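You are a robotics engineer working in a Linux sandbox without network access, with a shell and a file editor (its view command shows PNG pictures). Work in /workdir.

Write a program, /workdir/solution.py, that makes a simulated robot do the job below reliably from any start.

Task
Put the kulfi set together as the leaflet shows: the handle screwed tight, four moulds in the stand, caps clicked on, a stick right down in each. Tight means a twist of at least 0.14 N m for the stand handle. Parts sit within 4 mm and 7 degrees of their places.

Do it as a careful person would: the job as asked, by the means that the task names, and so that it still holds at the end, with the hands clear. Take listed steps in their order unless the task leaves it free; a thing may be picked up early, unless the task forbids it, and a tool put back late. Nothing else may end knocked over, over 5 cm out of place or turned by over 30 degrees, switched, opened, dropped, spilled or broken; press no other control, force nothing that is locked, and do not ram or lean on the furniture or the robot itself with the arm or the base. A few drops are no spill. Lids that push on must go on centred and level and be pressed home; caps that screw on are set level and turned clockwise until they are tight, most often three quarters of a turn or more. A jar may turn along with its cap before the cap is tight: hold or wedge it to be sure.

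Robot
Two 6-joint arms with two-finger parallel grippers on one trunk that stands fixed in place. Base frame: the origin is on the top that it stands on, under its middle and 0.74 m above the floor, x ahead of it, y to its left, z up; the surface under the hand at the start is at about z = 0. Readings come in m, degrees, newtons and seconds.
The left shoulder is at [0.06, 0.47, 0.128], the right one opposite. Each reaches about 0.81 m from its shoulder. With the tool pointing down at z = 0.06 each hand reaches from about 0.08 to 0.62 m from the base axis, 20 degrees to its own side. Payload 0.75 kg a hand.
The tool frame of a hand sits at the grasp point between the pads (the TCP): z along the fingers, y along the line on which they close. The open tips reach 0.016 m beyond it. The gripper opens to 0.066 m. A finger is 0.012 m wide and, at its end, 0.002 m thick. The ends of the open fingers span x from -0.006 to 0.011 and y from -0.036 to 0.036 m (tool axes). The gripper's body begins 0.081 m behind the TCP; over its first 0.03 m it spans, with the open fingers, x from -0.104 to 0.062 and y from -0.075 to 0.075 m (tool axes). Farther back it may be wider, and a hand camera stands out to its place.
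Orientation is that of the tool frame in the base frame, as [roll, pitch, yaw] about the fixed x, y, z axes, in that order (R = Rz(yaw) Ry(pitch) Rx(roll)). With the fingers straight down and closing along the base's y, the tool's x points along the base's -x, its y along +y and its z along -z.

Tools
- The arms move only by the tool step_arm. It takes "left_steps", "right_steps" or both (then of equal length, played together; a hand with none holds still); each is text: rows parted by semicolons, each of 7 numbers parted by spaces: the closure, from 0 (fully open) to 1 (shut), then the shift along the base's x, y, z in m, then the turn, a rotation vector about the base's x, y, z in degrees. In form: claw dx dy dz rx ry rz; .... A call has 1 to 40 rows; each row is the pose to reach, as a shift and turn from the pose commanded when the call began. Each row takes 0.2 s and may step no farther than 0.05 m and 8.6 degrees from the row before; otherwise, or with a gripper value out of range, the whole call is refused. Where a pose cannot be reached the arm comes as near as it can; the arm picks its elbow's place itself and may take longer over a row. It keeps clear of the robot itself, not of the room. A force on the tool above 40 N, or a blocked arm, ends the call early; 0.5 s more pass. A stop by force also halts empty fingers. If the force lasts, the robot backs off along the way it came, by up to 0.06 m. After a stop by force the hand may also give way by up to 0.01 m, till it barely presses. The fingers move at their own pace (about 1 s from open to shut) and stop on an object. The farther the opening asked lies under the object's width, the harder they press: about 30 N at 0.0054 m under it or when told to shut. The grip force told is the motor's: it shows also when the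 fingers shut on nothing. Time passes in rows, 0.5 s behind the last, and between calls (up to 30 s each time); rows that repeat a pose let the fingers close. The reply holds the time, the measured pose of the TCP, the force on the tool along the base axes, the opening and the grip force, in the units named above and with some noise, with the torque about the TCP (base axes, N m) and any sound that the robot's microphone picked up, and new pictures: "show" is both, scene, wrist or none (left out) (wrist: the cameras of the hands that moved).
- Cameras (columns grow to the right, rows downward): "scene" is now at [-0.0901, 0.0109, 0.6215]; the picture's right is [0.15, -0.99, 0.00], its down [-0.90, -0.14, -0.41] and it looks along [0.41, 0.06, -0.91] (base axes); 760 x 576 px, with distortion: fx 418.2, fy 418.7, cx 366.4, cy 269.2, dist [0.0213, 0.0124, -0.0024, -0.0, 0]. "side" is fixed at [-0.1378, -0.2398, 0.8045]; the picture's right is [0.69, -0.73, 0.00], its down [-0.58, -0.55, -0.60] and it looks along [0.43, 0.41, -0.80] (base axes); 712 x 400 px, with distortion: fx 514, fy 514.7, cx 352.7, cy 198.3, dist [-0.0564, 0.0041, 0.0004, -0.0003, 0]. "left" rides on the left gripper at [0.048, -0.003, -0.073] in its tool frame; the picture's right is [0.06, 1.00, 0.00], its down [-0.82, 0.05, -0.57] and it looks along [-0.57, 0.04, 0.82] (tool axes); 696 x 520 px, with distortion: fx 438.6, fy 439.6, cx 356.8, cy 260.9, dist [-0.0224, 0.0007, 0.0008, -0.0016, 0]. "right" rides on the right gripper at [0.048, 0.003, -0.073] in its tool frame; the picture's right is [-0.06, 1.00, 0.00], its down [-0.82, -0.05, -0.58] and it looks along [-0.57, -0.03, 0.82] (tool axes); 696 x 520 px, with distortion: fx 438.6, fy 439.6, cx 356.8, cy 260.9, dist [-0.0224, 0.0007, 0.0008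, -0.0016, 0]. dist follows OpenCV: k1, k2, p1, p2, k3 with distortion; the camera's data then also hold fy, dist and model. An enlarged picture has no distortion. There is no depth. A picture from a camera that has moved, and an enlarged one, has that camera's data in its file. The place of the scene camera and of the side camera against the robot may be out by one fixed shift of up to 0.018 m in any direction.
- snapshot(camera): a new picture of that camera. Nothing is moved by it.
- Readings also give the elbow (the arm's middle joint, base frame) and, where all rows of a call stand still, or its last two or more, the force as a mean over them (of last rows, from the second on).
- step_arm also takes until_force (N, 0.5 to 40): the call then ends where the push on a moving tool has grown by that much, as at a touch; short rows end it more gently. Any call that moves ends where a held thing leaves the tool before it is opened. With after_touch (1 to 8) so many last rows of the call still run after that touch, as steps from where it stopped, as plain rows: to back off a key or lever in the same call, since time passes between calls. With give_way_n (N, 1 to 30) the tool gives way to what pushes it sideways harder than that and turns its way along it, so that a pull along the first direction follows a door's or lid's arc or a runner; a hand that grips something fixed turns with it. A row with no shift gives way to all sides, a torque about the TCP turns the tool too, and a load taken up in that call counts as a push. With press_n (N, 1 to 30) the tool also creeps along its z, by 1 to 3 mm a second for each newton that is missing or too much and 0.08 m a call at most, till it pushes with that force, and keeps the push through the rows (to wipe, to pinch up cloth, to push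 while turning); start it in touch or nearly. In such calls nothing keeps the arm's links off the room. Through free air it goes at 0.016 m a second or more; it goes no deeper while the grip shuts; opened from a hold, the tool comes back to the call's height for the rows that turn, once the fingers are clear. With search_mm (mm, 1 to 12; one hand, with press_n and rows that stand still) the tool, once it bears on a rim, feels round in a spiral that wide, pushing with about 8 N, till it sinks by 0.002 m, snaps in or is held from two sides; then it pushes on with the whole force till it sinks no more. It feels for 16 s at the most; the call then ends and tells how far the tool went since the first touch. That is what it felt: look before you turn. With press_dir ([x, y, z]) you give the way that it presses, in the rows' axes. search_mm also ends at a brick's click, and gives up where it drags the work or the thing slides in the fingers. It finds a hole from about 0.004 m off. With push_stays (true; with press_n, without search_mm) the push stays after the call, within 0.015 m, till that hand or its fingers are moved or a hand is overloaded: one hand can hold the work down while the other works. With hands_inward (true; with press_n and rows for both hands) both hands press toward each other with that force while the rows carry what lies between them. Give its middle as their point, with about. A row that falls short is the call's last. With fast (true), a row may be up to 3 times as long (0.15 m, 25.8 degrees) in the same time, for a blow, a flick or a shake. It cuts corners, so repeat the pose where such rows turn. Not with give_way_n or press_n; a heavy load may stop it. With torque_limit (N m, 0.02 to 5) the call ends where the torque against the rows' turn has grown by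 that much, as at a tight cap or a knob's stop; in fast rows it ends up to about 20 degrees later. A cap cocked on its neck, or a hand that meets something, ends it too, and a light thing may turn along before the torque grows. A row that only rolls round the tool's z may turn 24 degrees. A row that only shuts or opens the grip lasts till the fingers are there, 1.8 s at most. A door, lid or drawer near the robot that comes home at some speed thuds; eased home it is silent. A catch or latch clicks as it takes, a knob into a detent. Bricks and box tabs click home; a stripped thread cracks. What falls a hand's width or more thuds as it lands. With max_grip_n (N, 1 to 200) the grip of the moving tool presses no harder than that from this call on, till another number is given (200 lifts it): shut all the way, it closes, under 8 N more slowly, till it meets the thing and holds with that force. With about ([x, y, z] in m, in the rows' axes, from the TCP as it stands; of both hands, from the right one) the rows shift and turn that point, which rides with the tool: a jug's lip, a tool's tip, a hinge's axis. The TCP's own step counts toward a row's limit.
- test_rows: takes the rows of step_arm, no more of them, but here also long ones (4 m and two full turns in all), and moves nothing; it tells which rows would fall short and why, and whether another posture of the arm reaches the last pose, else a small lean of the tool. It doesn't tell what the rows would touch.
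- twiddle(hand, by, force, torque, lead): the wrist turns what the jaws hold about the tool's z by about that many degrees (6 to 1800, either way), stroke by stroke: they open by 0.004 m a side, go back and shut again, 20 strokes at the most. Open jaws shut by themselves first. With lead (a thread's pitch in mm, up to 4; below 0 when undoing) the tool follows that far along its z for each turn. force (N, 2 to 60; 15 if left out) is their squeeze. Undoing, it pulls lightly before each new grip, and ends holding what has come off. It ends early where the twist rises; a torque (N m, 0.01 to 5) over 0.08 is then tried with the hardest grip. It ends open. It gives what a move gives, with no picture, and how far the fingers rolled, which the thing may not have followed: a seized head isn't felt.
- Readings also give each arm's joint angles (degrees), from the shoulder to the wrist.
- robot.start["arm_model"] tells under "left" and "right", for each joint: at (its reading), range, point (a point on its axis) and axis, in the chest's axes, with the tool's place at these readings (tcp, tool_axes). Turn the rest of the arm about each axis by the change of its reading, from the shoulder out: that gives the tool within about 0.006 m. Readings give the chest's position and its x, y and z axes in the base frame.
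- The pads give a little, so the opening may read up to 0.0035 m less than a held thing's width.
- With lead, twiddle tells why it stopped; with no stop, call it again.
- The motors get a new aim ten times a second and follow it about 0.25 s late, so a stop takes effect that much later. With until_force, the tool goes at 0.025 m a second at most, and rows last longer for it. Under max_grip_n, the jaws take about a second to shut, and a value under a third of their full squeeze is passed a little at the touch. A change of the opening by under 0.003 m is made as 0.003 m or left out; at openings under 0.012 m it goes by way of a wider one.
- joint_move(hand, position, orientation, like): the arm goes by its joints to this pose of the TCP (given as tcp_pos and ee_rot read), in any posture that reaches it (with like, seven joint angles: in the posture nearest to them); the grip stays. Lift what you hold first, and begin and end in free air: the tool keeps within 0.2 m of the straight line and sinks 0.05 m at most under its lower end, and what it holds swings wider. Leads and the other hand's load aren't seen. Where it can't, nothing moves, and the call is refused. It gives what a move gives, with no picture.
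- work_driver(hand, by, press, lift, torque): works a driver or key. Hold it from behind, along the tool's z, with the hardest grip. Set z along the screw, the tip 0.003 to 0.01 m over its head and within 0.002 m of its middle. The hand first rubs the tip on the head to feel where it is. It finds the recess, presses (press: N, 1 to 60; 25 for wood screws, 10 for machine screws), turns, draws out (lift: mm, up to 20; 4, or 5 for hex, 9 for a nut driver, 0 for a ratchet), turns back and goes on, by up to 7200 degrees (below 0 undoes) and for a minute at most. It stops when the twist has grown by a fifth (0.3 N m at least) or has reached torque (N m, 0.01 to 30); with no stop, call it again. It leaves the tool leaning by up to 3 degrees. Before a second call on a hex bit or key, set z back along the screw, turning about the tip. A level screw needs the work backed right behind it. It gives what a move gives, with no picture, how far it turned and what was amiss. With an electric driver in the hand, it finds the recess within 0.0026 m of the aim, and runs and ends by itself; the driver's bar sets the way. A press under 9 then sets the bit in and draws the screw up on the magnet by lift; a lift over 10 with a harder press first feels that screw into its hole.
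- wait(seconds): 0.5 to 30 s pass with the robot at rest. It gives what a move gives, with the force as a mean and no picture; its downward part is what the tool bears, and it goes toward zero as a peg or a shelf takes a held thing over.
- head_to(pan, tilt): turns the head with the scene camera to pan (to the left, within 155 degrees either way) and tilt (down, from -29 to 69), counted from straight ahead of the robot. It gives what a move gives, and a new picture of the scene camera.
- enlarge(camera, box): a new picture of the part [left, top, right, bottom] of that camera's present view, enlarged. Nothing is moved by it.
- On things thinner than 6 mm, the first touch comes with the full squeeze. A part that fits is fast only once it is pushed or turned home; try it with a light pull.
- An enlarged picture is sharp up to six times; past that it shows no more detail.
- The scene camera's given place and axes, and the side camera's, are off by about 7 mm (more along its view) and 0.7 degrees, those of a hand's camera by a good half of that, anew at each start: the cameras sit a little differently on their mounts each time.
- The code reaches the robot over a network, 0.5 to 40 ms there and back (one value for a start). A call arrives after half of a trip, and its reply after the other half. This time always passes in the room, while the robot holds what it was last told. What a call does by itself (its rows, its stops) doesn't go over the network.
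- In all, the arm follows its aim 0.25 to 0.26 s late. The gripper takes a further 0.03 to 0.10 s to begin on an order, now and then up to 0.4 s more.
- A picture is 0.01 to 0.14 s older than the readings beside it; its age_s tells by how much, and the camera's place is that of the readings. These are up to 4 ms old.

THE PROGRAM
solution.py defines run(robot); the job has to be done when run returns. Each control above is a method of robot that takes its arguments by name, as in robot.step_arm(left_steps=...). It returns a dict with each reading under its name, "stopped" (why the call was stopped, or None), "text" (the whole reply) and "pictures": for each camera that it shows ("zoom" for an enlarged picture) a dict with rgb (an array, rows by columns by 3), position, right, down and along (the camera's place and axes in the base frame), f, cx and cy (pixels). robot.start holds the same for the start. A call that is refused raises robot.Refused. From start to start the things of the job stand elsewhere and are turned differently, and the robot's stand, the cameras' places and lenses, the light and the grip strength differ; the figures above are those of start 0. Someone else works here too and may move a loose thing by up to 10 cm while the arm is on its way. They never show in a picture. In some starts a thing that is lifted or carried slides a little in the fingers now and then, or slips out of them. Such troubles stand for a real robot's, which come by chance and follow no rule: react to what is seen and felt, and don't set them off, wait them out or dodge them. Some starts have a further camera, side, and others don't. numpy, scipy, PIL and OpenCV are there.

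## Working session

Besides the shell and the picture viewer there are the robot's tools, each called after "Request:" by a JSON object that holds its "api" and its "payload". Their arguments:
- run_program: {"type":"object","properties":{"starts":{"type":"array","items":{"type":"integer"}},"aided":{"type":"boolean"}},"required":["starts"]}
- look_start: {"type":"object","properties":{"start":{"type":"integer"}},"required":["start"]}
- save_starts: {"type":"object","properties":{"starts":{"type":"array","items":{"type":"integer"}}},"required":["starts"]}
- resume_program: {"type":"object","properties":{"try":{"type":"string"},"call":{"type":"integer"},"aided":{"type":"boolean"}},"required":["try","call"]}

Start 0 reads:
time_s: 0.0
left_tcp_pos: [0.3474, 0.2318, 0.2147]
left_ee_rot: [179.3, -0.9, 179.7]
left_contact_force: [-0.4, 0.7, 0.0]
left_ft_torque: [-0.02, -0.04, 0.03]
left_gripper_width: 0.066
left_gripper_force: 0.0
left_joint angles: [39.6, 3.5, 0.0, 88.3, 0.0, 89.4, 39.3]
left_elbow: [0.12, 0.4201, 0.424]
right_tcp_pos: [0.3428, -0.0739, 0.2128]
right_ee_rot: [-178.9, -0.9, -179.5]
right_contact_force: [-0.6, -0.6, -0.6]
right_ft_torque: [0.01, -0.04, -0.02]
right_gripper_width: 0.066
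right_gripper_force: 0.1
right_joint angles: [54.4, 28.6, 0.0, 51.9, 0.1, 100.9, 53.9]
right_elbow: [0.174, -0.3109, 0.3632]
chest position: [0.0002, -0.0002, 0.1279]
chest axes: [[1.0, 0.0, 0.0], [0.0, 1.0, 0.0], [0.0, 0.0, 1.0]]
head pan, tilt: [8.8, 65.6]
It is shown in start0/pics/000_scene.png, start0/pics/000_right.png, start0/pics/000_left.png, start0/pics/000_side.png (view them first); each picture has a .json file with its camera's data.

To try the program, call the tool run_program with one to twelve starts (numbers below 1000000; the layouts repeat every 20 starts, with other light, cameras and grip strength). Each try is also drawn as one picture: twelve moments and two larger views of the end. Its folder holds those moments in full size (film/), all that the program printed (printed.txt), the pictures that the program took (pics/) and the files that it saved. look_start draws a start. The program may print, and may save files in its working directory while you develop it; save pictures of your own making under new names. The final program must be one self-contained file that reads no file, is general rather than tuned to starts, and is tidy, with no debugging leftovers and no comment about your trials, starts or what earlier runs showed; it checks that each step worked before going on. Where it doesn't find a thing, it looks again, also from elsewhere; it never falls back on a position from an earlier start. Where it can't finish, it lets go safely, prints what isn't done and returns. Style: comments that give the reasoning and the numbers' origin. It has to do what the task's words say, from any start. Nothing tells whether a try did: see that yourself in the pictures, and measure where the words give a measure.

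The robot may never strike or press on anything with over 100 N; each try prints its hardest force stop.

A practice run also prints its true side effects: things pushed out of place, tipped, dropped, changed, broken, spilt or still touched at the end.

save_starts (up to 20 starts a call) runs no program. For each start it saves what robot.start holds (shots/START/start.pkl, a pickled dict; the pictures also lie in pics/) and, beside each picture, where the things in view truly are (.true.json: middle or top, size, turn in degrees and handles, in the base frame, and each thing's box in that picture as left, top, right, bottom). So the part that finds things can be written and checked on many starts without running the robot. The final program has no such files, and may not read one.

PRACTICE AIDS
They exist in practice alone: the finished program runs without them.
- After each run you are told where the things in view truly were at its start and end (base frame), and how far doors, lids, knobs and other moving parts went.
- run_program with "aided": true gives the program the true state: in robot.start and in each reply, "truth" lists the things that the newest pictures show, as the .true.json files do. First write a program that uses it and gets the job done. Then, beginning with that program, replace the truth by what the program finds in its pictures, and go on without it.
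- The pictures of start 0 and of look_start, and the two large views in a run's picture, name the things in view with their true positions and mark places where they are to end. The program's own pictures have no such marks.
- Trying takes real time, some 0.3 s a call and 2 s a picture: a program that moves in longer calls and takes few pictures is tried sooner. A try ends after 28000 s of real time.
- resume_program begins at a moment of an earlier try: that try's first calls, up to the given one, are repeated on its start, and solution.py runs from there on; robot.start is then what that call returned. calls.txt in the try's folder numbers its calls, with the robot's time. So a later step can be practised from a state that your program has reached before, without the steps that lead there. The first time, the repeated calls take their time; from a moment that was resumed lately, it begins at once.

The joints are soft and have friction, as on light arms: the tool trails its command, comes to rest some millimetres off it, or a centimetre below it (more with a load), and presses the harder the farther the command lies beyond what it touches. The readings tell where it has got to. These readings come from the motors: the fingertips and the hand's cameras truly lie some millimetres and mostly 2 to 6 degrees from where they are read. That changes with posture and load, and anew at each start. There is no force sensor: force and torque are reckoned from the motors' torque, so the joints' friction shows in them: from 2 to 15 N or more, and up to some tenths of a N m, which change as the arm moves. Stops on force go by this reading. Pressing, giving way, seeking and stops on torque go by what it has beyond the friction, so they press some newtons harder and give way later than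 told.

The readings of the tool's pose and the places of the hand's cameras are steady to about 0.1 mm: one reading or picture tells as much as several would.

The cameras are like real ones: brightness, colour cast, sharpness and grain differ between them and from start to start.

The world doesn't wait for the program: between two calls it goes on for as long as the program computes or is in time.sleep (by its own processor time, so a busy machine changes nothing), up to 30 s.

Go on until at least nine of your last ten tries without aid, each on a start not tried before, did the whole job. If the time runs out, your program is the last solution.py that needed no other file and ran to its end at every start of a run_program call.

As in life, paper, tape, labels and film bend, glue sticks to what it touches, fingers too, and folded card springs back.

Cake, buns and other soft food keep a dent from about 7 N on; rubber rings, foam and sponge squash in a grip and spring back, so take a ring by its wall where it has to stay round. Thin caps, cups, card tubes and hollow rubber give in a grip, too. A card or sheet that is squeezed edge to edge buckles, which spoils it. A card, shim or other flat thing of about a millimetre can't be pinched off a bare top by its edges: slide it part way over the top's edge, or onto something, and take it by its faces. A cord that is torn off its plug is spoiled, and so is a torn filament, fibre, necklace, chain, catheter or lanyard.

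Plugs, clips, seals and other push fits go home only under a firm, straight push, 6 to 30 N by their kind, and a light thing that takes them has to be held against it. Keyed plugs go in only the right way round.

```bash
cd /workdir; ls -laR . | head -50; cat start0/pics/*.json; nproc; free -g; python3 -c "import sys, cv2, scipy, numpy; print(sys.version, cv2.__version__, scipy.__version__, numpy.__version__)"
```

```text
.:
total 16
drwxr-xr-x  4 agent agent 4096 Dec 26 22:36 .
drwxr-xr-x 22 root  root  4096 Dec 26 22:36 ..
drwxr-xr-x  2 agent agent 4096 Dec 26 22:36 pics
drwxr-xr-x  3 agent agent 4096 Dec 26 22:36 start0

./pics:
total 8
drwxr-xr-x 2 agent agent 4096 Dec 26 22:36 .
drwxr-xr-x 4 agent agent 4096 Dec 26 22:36 ..

./start0:
total 12
drwxr-xr-x 3 agent agent 4096 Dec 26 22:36 .
drwxr-xr-x 4 agent agent 4096 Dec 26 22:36 ..
drwxr-xr-x 2 agent agent 4096 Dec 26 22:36 pics

./start0/pics:
total 1972
drwxr-xr-x 2 agent agent   4096 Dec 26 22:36 .
drwxr-xr-x 3 agent agent   4096 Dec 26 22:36 ..
-rw-r--r-- 1 agent agent    275 Jan  1  1970 000_left.json
-rw-r--r-- 1 agent agent 419958 Jan  1  1970 000_left.png
-rw-r--r-- 1 agent agent    279 Jan  1  1970 000_right.json
-rw-r--r-- 1 agent agent 536458 Jan  1  1970 000_right.png
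-rw-r--r-- 1 agent agent    273 Jan  1  1970 000_scene.json
-rw-r--r-- 1 agent agent 587197 Jan  1  1970 000_scene.png
-rw-r--r-- 1 agent agent    278 Jan  1  1970 000_side.json
-rw-r--r-- 1 agent agent 446161 Jan  1  1970 000_side.png
{"position": [0.3006, 0.2287, 0.2884], "right": [-0.0538, 0.9985, 0.013], "down": [0.8257, 0.0371, 0.563], "along": [0.5617, 0.0409, -0.8264], "f": 438.6, "cx": 356.8, "cy": 260.9, "fy": 439.6, "dist": [-0.0224, 0.0007, 0.0008, -0.0016, 0], "model": "radial", "age_s": 0.027}{"position": [0.2957, -0.0697, 0.2865], "right": [0.0518, 0.9984, -0.0211], "down": [0.8254, -0.031, 0.5638], "along": [0.5622, -0.0466, -0.8257], "f": 438.6, "cx": 356.8, "cy": 260.9, "fy": 439.6, "dist": [-0.0224, 0.0007, 0.0008, -0.0016, 0], "model": "radial", "age_s": 0.043}{"position": [-0.0901, 0.0109, 0.6215], "right": [0.1536, -0.9881, 0.0], "down": [-0.8999, -0.1399, -0.413], "along": [0.4081, 0.0635, -0.9107], "f": 418.2, "cx": 366.4, "cy": 269.2, "fy": 418.7, "dist": [0.0213, 0.0124, -0.0024, -0.0, 0], "model": "radial", "age_s": 0.02}{"position": [-0.1378, -0.2398, 0.8045], "right": [0.687, -0.7267, 0.0], "down": [-0.5834, -0.5515, -0.5961], "along": [0.4332, 0.4095, -0.8029], "f": 514.0, "cx": 352.7, "cy": 198.3, "fy": 514.7, "dist": [-0.0564, 0.0041, 0.0004, -0.0003, 0], "model": "radial", "age_s": 0.114}2
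               total        used        free      shared  buff/cache   available
Mem:               3           0           3           0           0           3
Swap:              0           0           0
3.13.15 (main, Aug  5 2026, 12:25:43) [GCC 15.3.0] 4.12.0 1.16.1 2.3.5
```

View /workdir/start0/pics/000_scene.png

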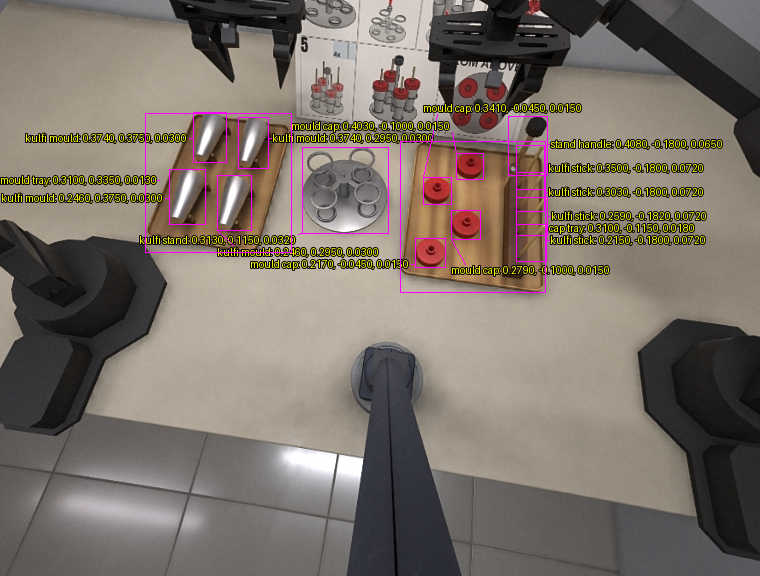

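View /workdir/start0/pics/000_right.png

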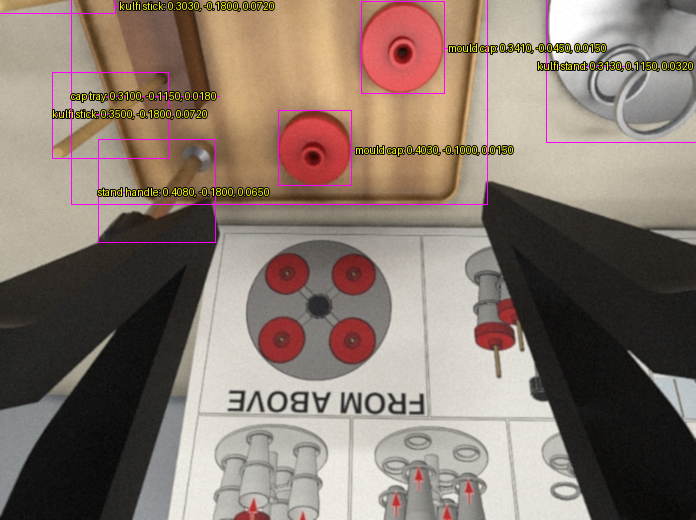

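View /workdir/start0/pics/000_left.png

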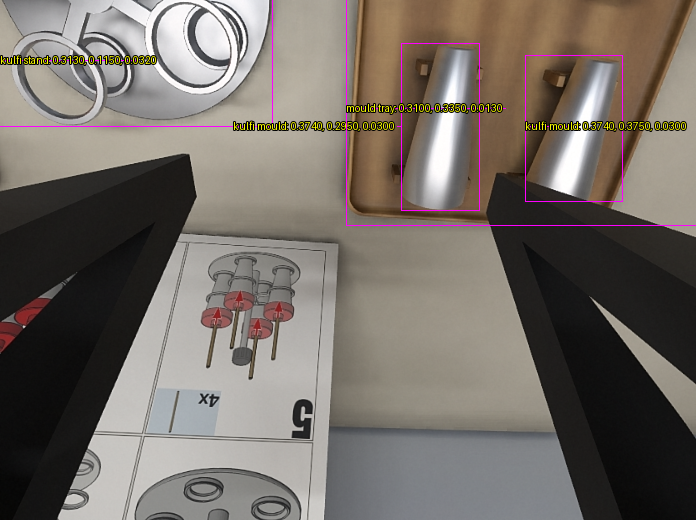

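View /workdir/start0/pics/000_side.png

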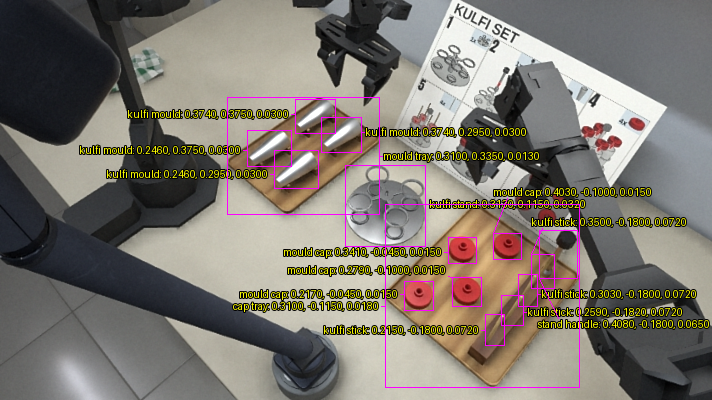

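Request:
{"api": "save_starts", "payload": {"starts": [0,1,2,3,4,5,6,7,8,9,10,11,12,13,14,15,16,17,18,19]}}

```text
shots/0: start.pkl, pics/000_scene.true.json, pics/000_right.true.json, pics/000_left.true.json, pics/000_side.true.json
shots/1: start.pkl, pics/000_scene.true.json, pics/000_right.true.json, pics/000_left.true.json, pics/000_side.true.json
shots/2: start.pkl, pics/000_scene.true.json, pics/000_right.true.json, pics/000_left.true.json, pics/000_side.true.json
shots/3: start.pkl, pics/000_scene.true.json, pics/000_right.true.json, pics/000_left.true.json, pics/000_side.true.json
shots/4: start.pkl, pics/000_scene.true.json, pics/000_right.true.json, pics/000_left.true.json, pics/000_side.true.json
shots/5: start.pkl, pics/000_scene.true.json, pics/000_right.true.json, pics/000_left.true.json, pics/000_side.true.json
shots/6: start.pkl, pics/000_scene.true.json, pics/000_right.true.json, pics/000_left.true.json, pics/000_side.true.json
shots/7: start.pkl, pics/000_scene.true.json, pics/000_right.true.json, pics/000_left.true.json, pics/000_side.true.json
shots/8: start.pkl, pics/000_scene.true.json, pics/000_right.true.json, pics/000_left.true.json, pics/000_side.true.json
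shots/9: start.pkl, pics/000_scene.true.json, pics/000_right.true.json, pics/000_left.true.json, pics/000_side.true.json
shots/10: start.pkl, pics/000_scene.true.json, pics/000_right.true.json, pics/000_left.true.json, pics/000_side.true.json
shots/11: start.pkl, pics/000_scene.true.json, pics/000_right.true.json, pics/000_left.true.json, pics/000_side.true.json
shots/12: start.pkl, pics/000_scene.true.json, pics/000_right.true.json, pics/000_left.true.json, pics/000_side.true.json
shots/13: start.pkl, pics/000_scene.true.json, pics/000_right.true.json, pics/000_left.true.json, pics/000_side.true.json
shots/14: start.pkl, pics/000_scene.true.json, pics/000_right.true.json, pics/000_left.true.json, pics/000_side.true.json
shots/15: start.pkl, pics/000_scene.true.json, pics/000_right.true.json, pics/000_left.true.json, pics/000_side.true.json
shots/16: start.pkl, pics/000_scene.true.json, pics/000_right.true.json, pics/000_left.true.json, pics/000_side.true.json
shots/17: start.pkl, pics/000_scene.true.json, pics/000_right.true.json, pics/000_left.true.json, pics/000_side.true.json
shots/18: start.pkl, pics/000_scene.true.json, pics/000_right.true.json, pics/000_left.true.json, pics/000_side.true.json
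shots/19: start.pkl, pics/000_scene.true.json, pics/000_right.true.json, pics/000_left.true.json, pics/000_side.true.json
```

```bash
cd /workdir; ls shots/0 shots/0/pics; cat shots/0/pics/000_scene.true.json; python3 -c "
import pickle
d=pickle.load(open('shots/0/start.pkl','rb'))
for k,v in d.items():
    if k=='pictures':
        for c,p in v.items():
            print(c,{a:(b if a!='rgb' else b.shape) for a,b in p.items()})
    else: print(k,':',v)
"
```

```text
shots/0:
pics
start.pkl

shots/0/pics:
000_left.json
000_left.png
000_left.true.json
000_right.json
000_right.png
000_right.true.json
000_scene.json
000_scene.png
000_scene.true.json
000_side.json
000_side.png
000_side.true.json
{"time_s": 0.0, "things": [{"name": "kulfi stand", "centre": [0.313, 0.115, 0.032], "size": [0.152, 0.152, 0.063], "yaw": -74.0, "tilt": 0, "foot_top_z": [0.0, 0.063], "box": [302, 147, 388, 233]}, {"name": "kulfi mould", "centre": [0.246, 0.375, 0.03], "size": [0.04, 0.04, 0.088], "yaw": -90.0, "tilt": 90, "foot_top_z": [0.01, 0.05], "box": [169, 169, 205, 224]}, {"name": "kulfi stick", "centre": [0.215, -0.18, 0.072], "size": [0.005, 0.005, 0.135], "yaw": -90.0, "tilt": 0, "foot_top_z": [0.004, 0.139], "box": [516, 224, 546, 261]}, {"name": "kulfi mould", "centre": [0.246, 0.295, 0.03], "size": [0.04, 0.04, 0.088], "yaw": -90.0, "tilt": 90, "foot_top_z": [0.01, 0.05], "box": [217, 175, 251, 230]}, {"name": "kulfi stick", "centre": [0.259, -0.182, 0.072], "size": [0.005, 0.005, 0.135], "yaw": -90.0, "tilt": 1, "foot_top_z": [0.004, 0.139], "box": [516, 197, 547, 235]}, {"name": "kulfi mould", "centre": [0.374, 0.375, 0.03], "size": [0.04, 0.04, 0.088], "yaw": -90.0, "tilt": 90, "foot_top_z": [0.01, 0.05], "box": [193, 112, 226, 162]}, {"name": "kulfi stick", "centre": [0.303, -0.18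, 0.072], "size": [0.005, 0.005, 0.135], "yaw": -90.0, "tilt": 2, "foot_top_z": [0.004, 0.139], "box": [516, 172, 544, 211]}, {"name": "kulfi mould", "centre": [0.374, 0.295, 0.03], "size": [0.04, 0.04, 0.088], "yaw": -90.0, "tilt": 90, "foot_top_z": [0.01, 0.05], "box": [238, 117, 268, 168]}, {"name": "kulfi stick", "centre": [0.35, -0.18, 0.072], "size": [0.005, 0.005, 0.135], "yaw": -90.0, "tilt": 0, "foot_top_z": [0.004, 0.139], "box": [516, 145, 544, 189]}, {"name": "mould cap", "centre": [0.217, -0.045, 0.015], "size": [0.048, 0.048, 0.022], "yaw": -90.0, "tilt": 0, "foot_top_z": [0.004, 0.026], "box": [415, 238, 445, 267]}, {"name": "mould cap", "centre": [0.279, -0.1, 0.015], "size": [0.048, 0.048, 0.022], "yaw": -90.0, "tilt": 0, "foot_top_z": [0.004, 0.026], "box": [451, 210, 480, 239]}, {"name": "mould cap", "centre": [0.341, -0.045, 0.015], "size": [0.048, 0.048, 0.022], "yaw": -90.0, "tilt": 0, "foot_top_z": [0.004, 0.026], "box": [423, 177, 451, 204]}, {"name": "mould cap", "centre": [0.403, -0.1, 0.015], "size": [0.048, 0.048, 0.022], "yaw": -90.0, "tilt": 0, "foot_top_z": [0.004, 0.026], "box": [456, 153, 483, 179]}, {"name": "stand handle", "centre": [0.408, -0.18, 0.065], "size": [0.028, 0.028, 0.121], "yaw": -90.0, "tilt": 0, "foot_top_z": [0.004, 0.125], "box": [508, 116, 547, 175]}, {"name": "cap tray", "centre": [0.31, -0.115, 0.018], "size": [0.23, 0.27, 0.036], "yaw": -90.0, "tilt": 0, "foot_top_z": [0.0, 0.036], "box": [400, 141, 545, 292]}, {"name": "mould tray", "centre": [0.31, 0.335, 0.013], "size": [0.19, 0.27, 0.026], "yaw": -90.0, "tilt": 0, "foot_top_z": [0.0, 0.026], "box": [145, 113, 291, 252]}]}stopped : None
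text : time_s: 0.0
left_tcp_pos: [0.3474, 0.2318, 0.2147]
left_ee_rot: [179.3, -0.9, 179.7]
left_contact_force: [-0.4, 0.7, 0.0]
left_ft_torque: [-0.02, -0.04, 0.03]
left_gripper_width: 0.066
left_gripper_force: 0.0
left_joint angles: [39.6, 3.5, 0.0, 88.3, 0.0, 89.4, 39.3]
left_elbow: [0.12, 0.4201, 0.424]
right_tcp_pos: [0.3428, -0.0739, 0.2128]
right_ee_rot: [-178.9, -0.9, -179.5]
right_contact_force: [-0.6, -0.6, -0.6]
right_ft_torque: [0.01, -0.04, -0.02]
right_gripper_width: 0.066
right_gripper_force: 0.1
right_joint angles: [54.4, 28.6, 0.0, 51.9, 0.1, 100.9, 53.9]
right_elbow: [0.174, -0.3109, 0.3632]
chest position: [0.0002, -0.0002, 0.1279]
chest axes: [[1.0, 0.0, 0.0], [0.0, 1.0, 0.0], [0.0, 0.0, 1.0]]
head pan, tilt: [8.8, 65.6]
time_s : 0.0
left_tcp_pos : [0.3474, 0.2318, 0.2147]
left_ee_rot : [179.3, -0.9, 179.7]
left_contact_force : [-0.4, 0.7, 0.0]
left_ft_torque : [-0.02, -0.04, 0.03]
left_gripper_width : 0.066
left_gripper_force : 0.0
left_joint angles : [39.6, 3.5, 0.0, 88.3, 0.0, 89.4, 39.3]
left_elbow : [0.12, 0.4201, 0.424]
right_tcp_pos : [0.3428, -0.0739, 0.2128]
right_ee_rot : [-178.9, -0.9, -179.5]
right_contact_force : [-0.6, -0.6, -0.6]
right_ft_torque : [0.01, -0.04, -0.02]
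right_gripper_width : 0.066
right_gripper_force : 0.1
right_joint angles : [54.4, 28.6, 0.0, 51.9, 0.1, 100.9, 53.9]
right_elbow : [0.174, -0.3109, 0.3632]
chest position : [0.0002, -0.0002, 0.1279]
chest axes : [[1.0, 0.0, 0.0], [0.0, 1.0, 0.0], [0.0, 0.0, 1.0]]
head pan, tilt : [8.8, 65.6]
scene {'position': array([-0.0901,  0.0109,  0.6215]), 'right': array([ 0.1536, -0.9881,  0.    ]), 'down': array([-0.8999, -0.1399, -0.413 ]), 'along': array([ 0.4081,  0.0635, -0.9107]), 'f': 418.2, 'cx': 366.4, 'cy': 269.2, 'fy': 418.7, 'dist': array([ 0.0213,  0.0124, -0.0024, -0.    ,  0.    ]), 'model': 'radial', 'age_s': 0.02, 'rgb': (576, 760, 3)}
right {'position': array([ 0.2957, -0.0697,  0.2865]), 'right': array([ 0.0518,  0.9984, -0.0211]), 'down': array([ 0.8254, -0.031 ,  0.5638]), 'along': array([ 0.5622, -0.0466, -0.8257]), 'f': 438.6, 'cx': 356.8, 'cy': 260.9, 'fy': 439.6, 'dist': array([-0.0224,  0.0007,  0.0008, -0.0016,  0.    ]), 'model': 'radial', 'age_s': 0.043, 'rgb': (520, 696, 3)}
left {'position': array([0.3006, 0.2287, 0.2884]), 'right': array([-0.0538,  0.9985,  0.013 ]), 'down': array([0.8257, 0.0371, 0.563 ]), 'along': array([ 0.5617,  0.0409, -0.8264]), 'f': 438.6, 'cx': 356.8, 'cy': 260.9, 'fy': 439.6, 'dist': array([-0.0224,  0.0007,  0.0008, -0.0016,  0.    ]), 'model': 'radial', 'age_s': 0.027, 'rgb': (520, 696, 3)}
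side {'position': array([-0.1378, -0.2398,  0.8045]), 'right': array([ 0.687 , -0.7267,  0.    ]), 'down': array([-0.5834, -0.5515, -0.5961]), 'along': array([ 0.4332,  0.4095, -0.8029]), 'f': 514.0, 'cx': 352.7, 'cy': 198.3, 'fy': 514.7, 'dist': array([-0.0564,  0.0041,  0.0004, -0.0003,  0.    ]), 'model': 'radial', 'age_s': 0.114, 'rgb': (400, 712, 3)}
arm_model : {'left': {'at': [39.64, 3.48, 0.0, 88.32, 0.04, 89.44, 39.3], 'range': [[-175.0, 175.0], [-104.0, 70.0], [0.0, 0.0], [2.0, 178.0], [-175.0, 175.0], [-105.0, 126.0], [-175.0, 175.0]], 'point': [[0.06, 0.47, -0.048], [0.06, 0.47, 0.0], [0.06, 0.47, 0.0], [0.1198, 0.4205, 0.2959], [0.2737, 0.2929, 0.2896], [0.3507, 0.2292, 0.2865], [0.3489, 0.2305, 0.1818]], 'axis': [[0.0, 0.0, -1.0], [0.638, 0.7701, 0.0], [0.0, 0.0, 0.0], [0.638, 0.7701, 0.0], [-0.7697, 0.6376, 0.0313], [0.6379, 0.7701, -0.0008], [0.017, -0.0131, 0.9998]], 'slides': [False, False, False, False, False, False, False], 'tcp': [0.3474, 0.2318, 0.0868], 'tool_axes': [[-0.9999, 0.005, 0.0163], [0.0052, 0.9999, 0.013], [-0.0162, 0.0131, -0.9998]]}, 'right': {'at': [54.43, 28.6, 0.0, 51.91, 0.1, 100.94, 53.89], 'range': [[-175.0, 175.0], [-104.0, 70.0], [0.0, 0.0], [2.0, 178.0], [-175.0, 175.0], [-105.0, 126.0], [-175.0, 175.0]], 'point': [[0.06, -0.47, -0.048], [0.06, -0.47, 0.0], [0.06, -0.47, 0.0], [0.1739, -0.3107, 0.2349], [0.2887, -0.1502, 0.2679], [0.346, -0.07, 0.2844], [0.3444, -0.072, 0.1797]], 'axis': [[0.0, 0.0, 1.0], [-0.8134, 0.5817, 0.0], [0.0, 0.0, 0.0], [-0.8134, 0.5817, 0.0], [0.5737, 0.8023, 0.1648], [-0.8136, 0.5814, 0.0018], [-0.0162, -0.0196, -0.9997]], 'slides': [False, False, False, False, False, False, False], 'tcp': [0.3429, -0.0739, 0.0847], 'tool_axes': [[-0.9998, -0.0088, 0.0156], [-0.0091, 0.9998, -0.0194], [-0.0154, -0.0195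, -0.9997]]}}
```

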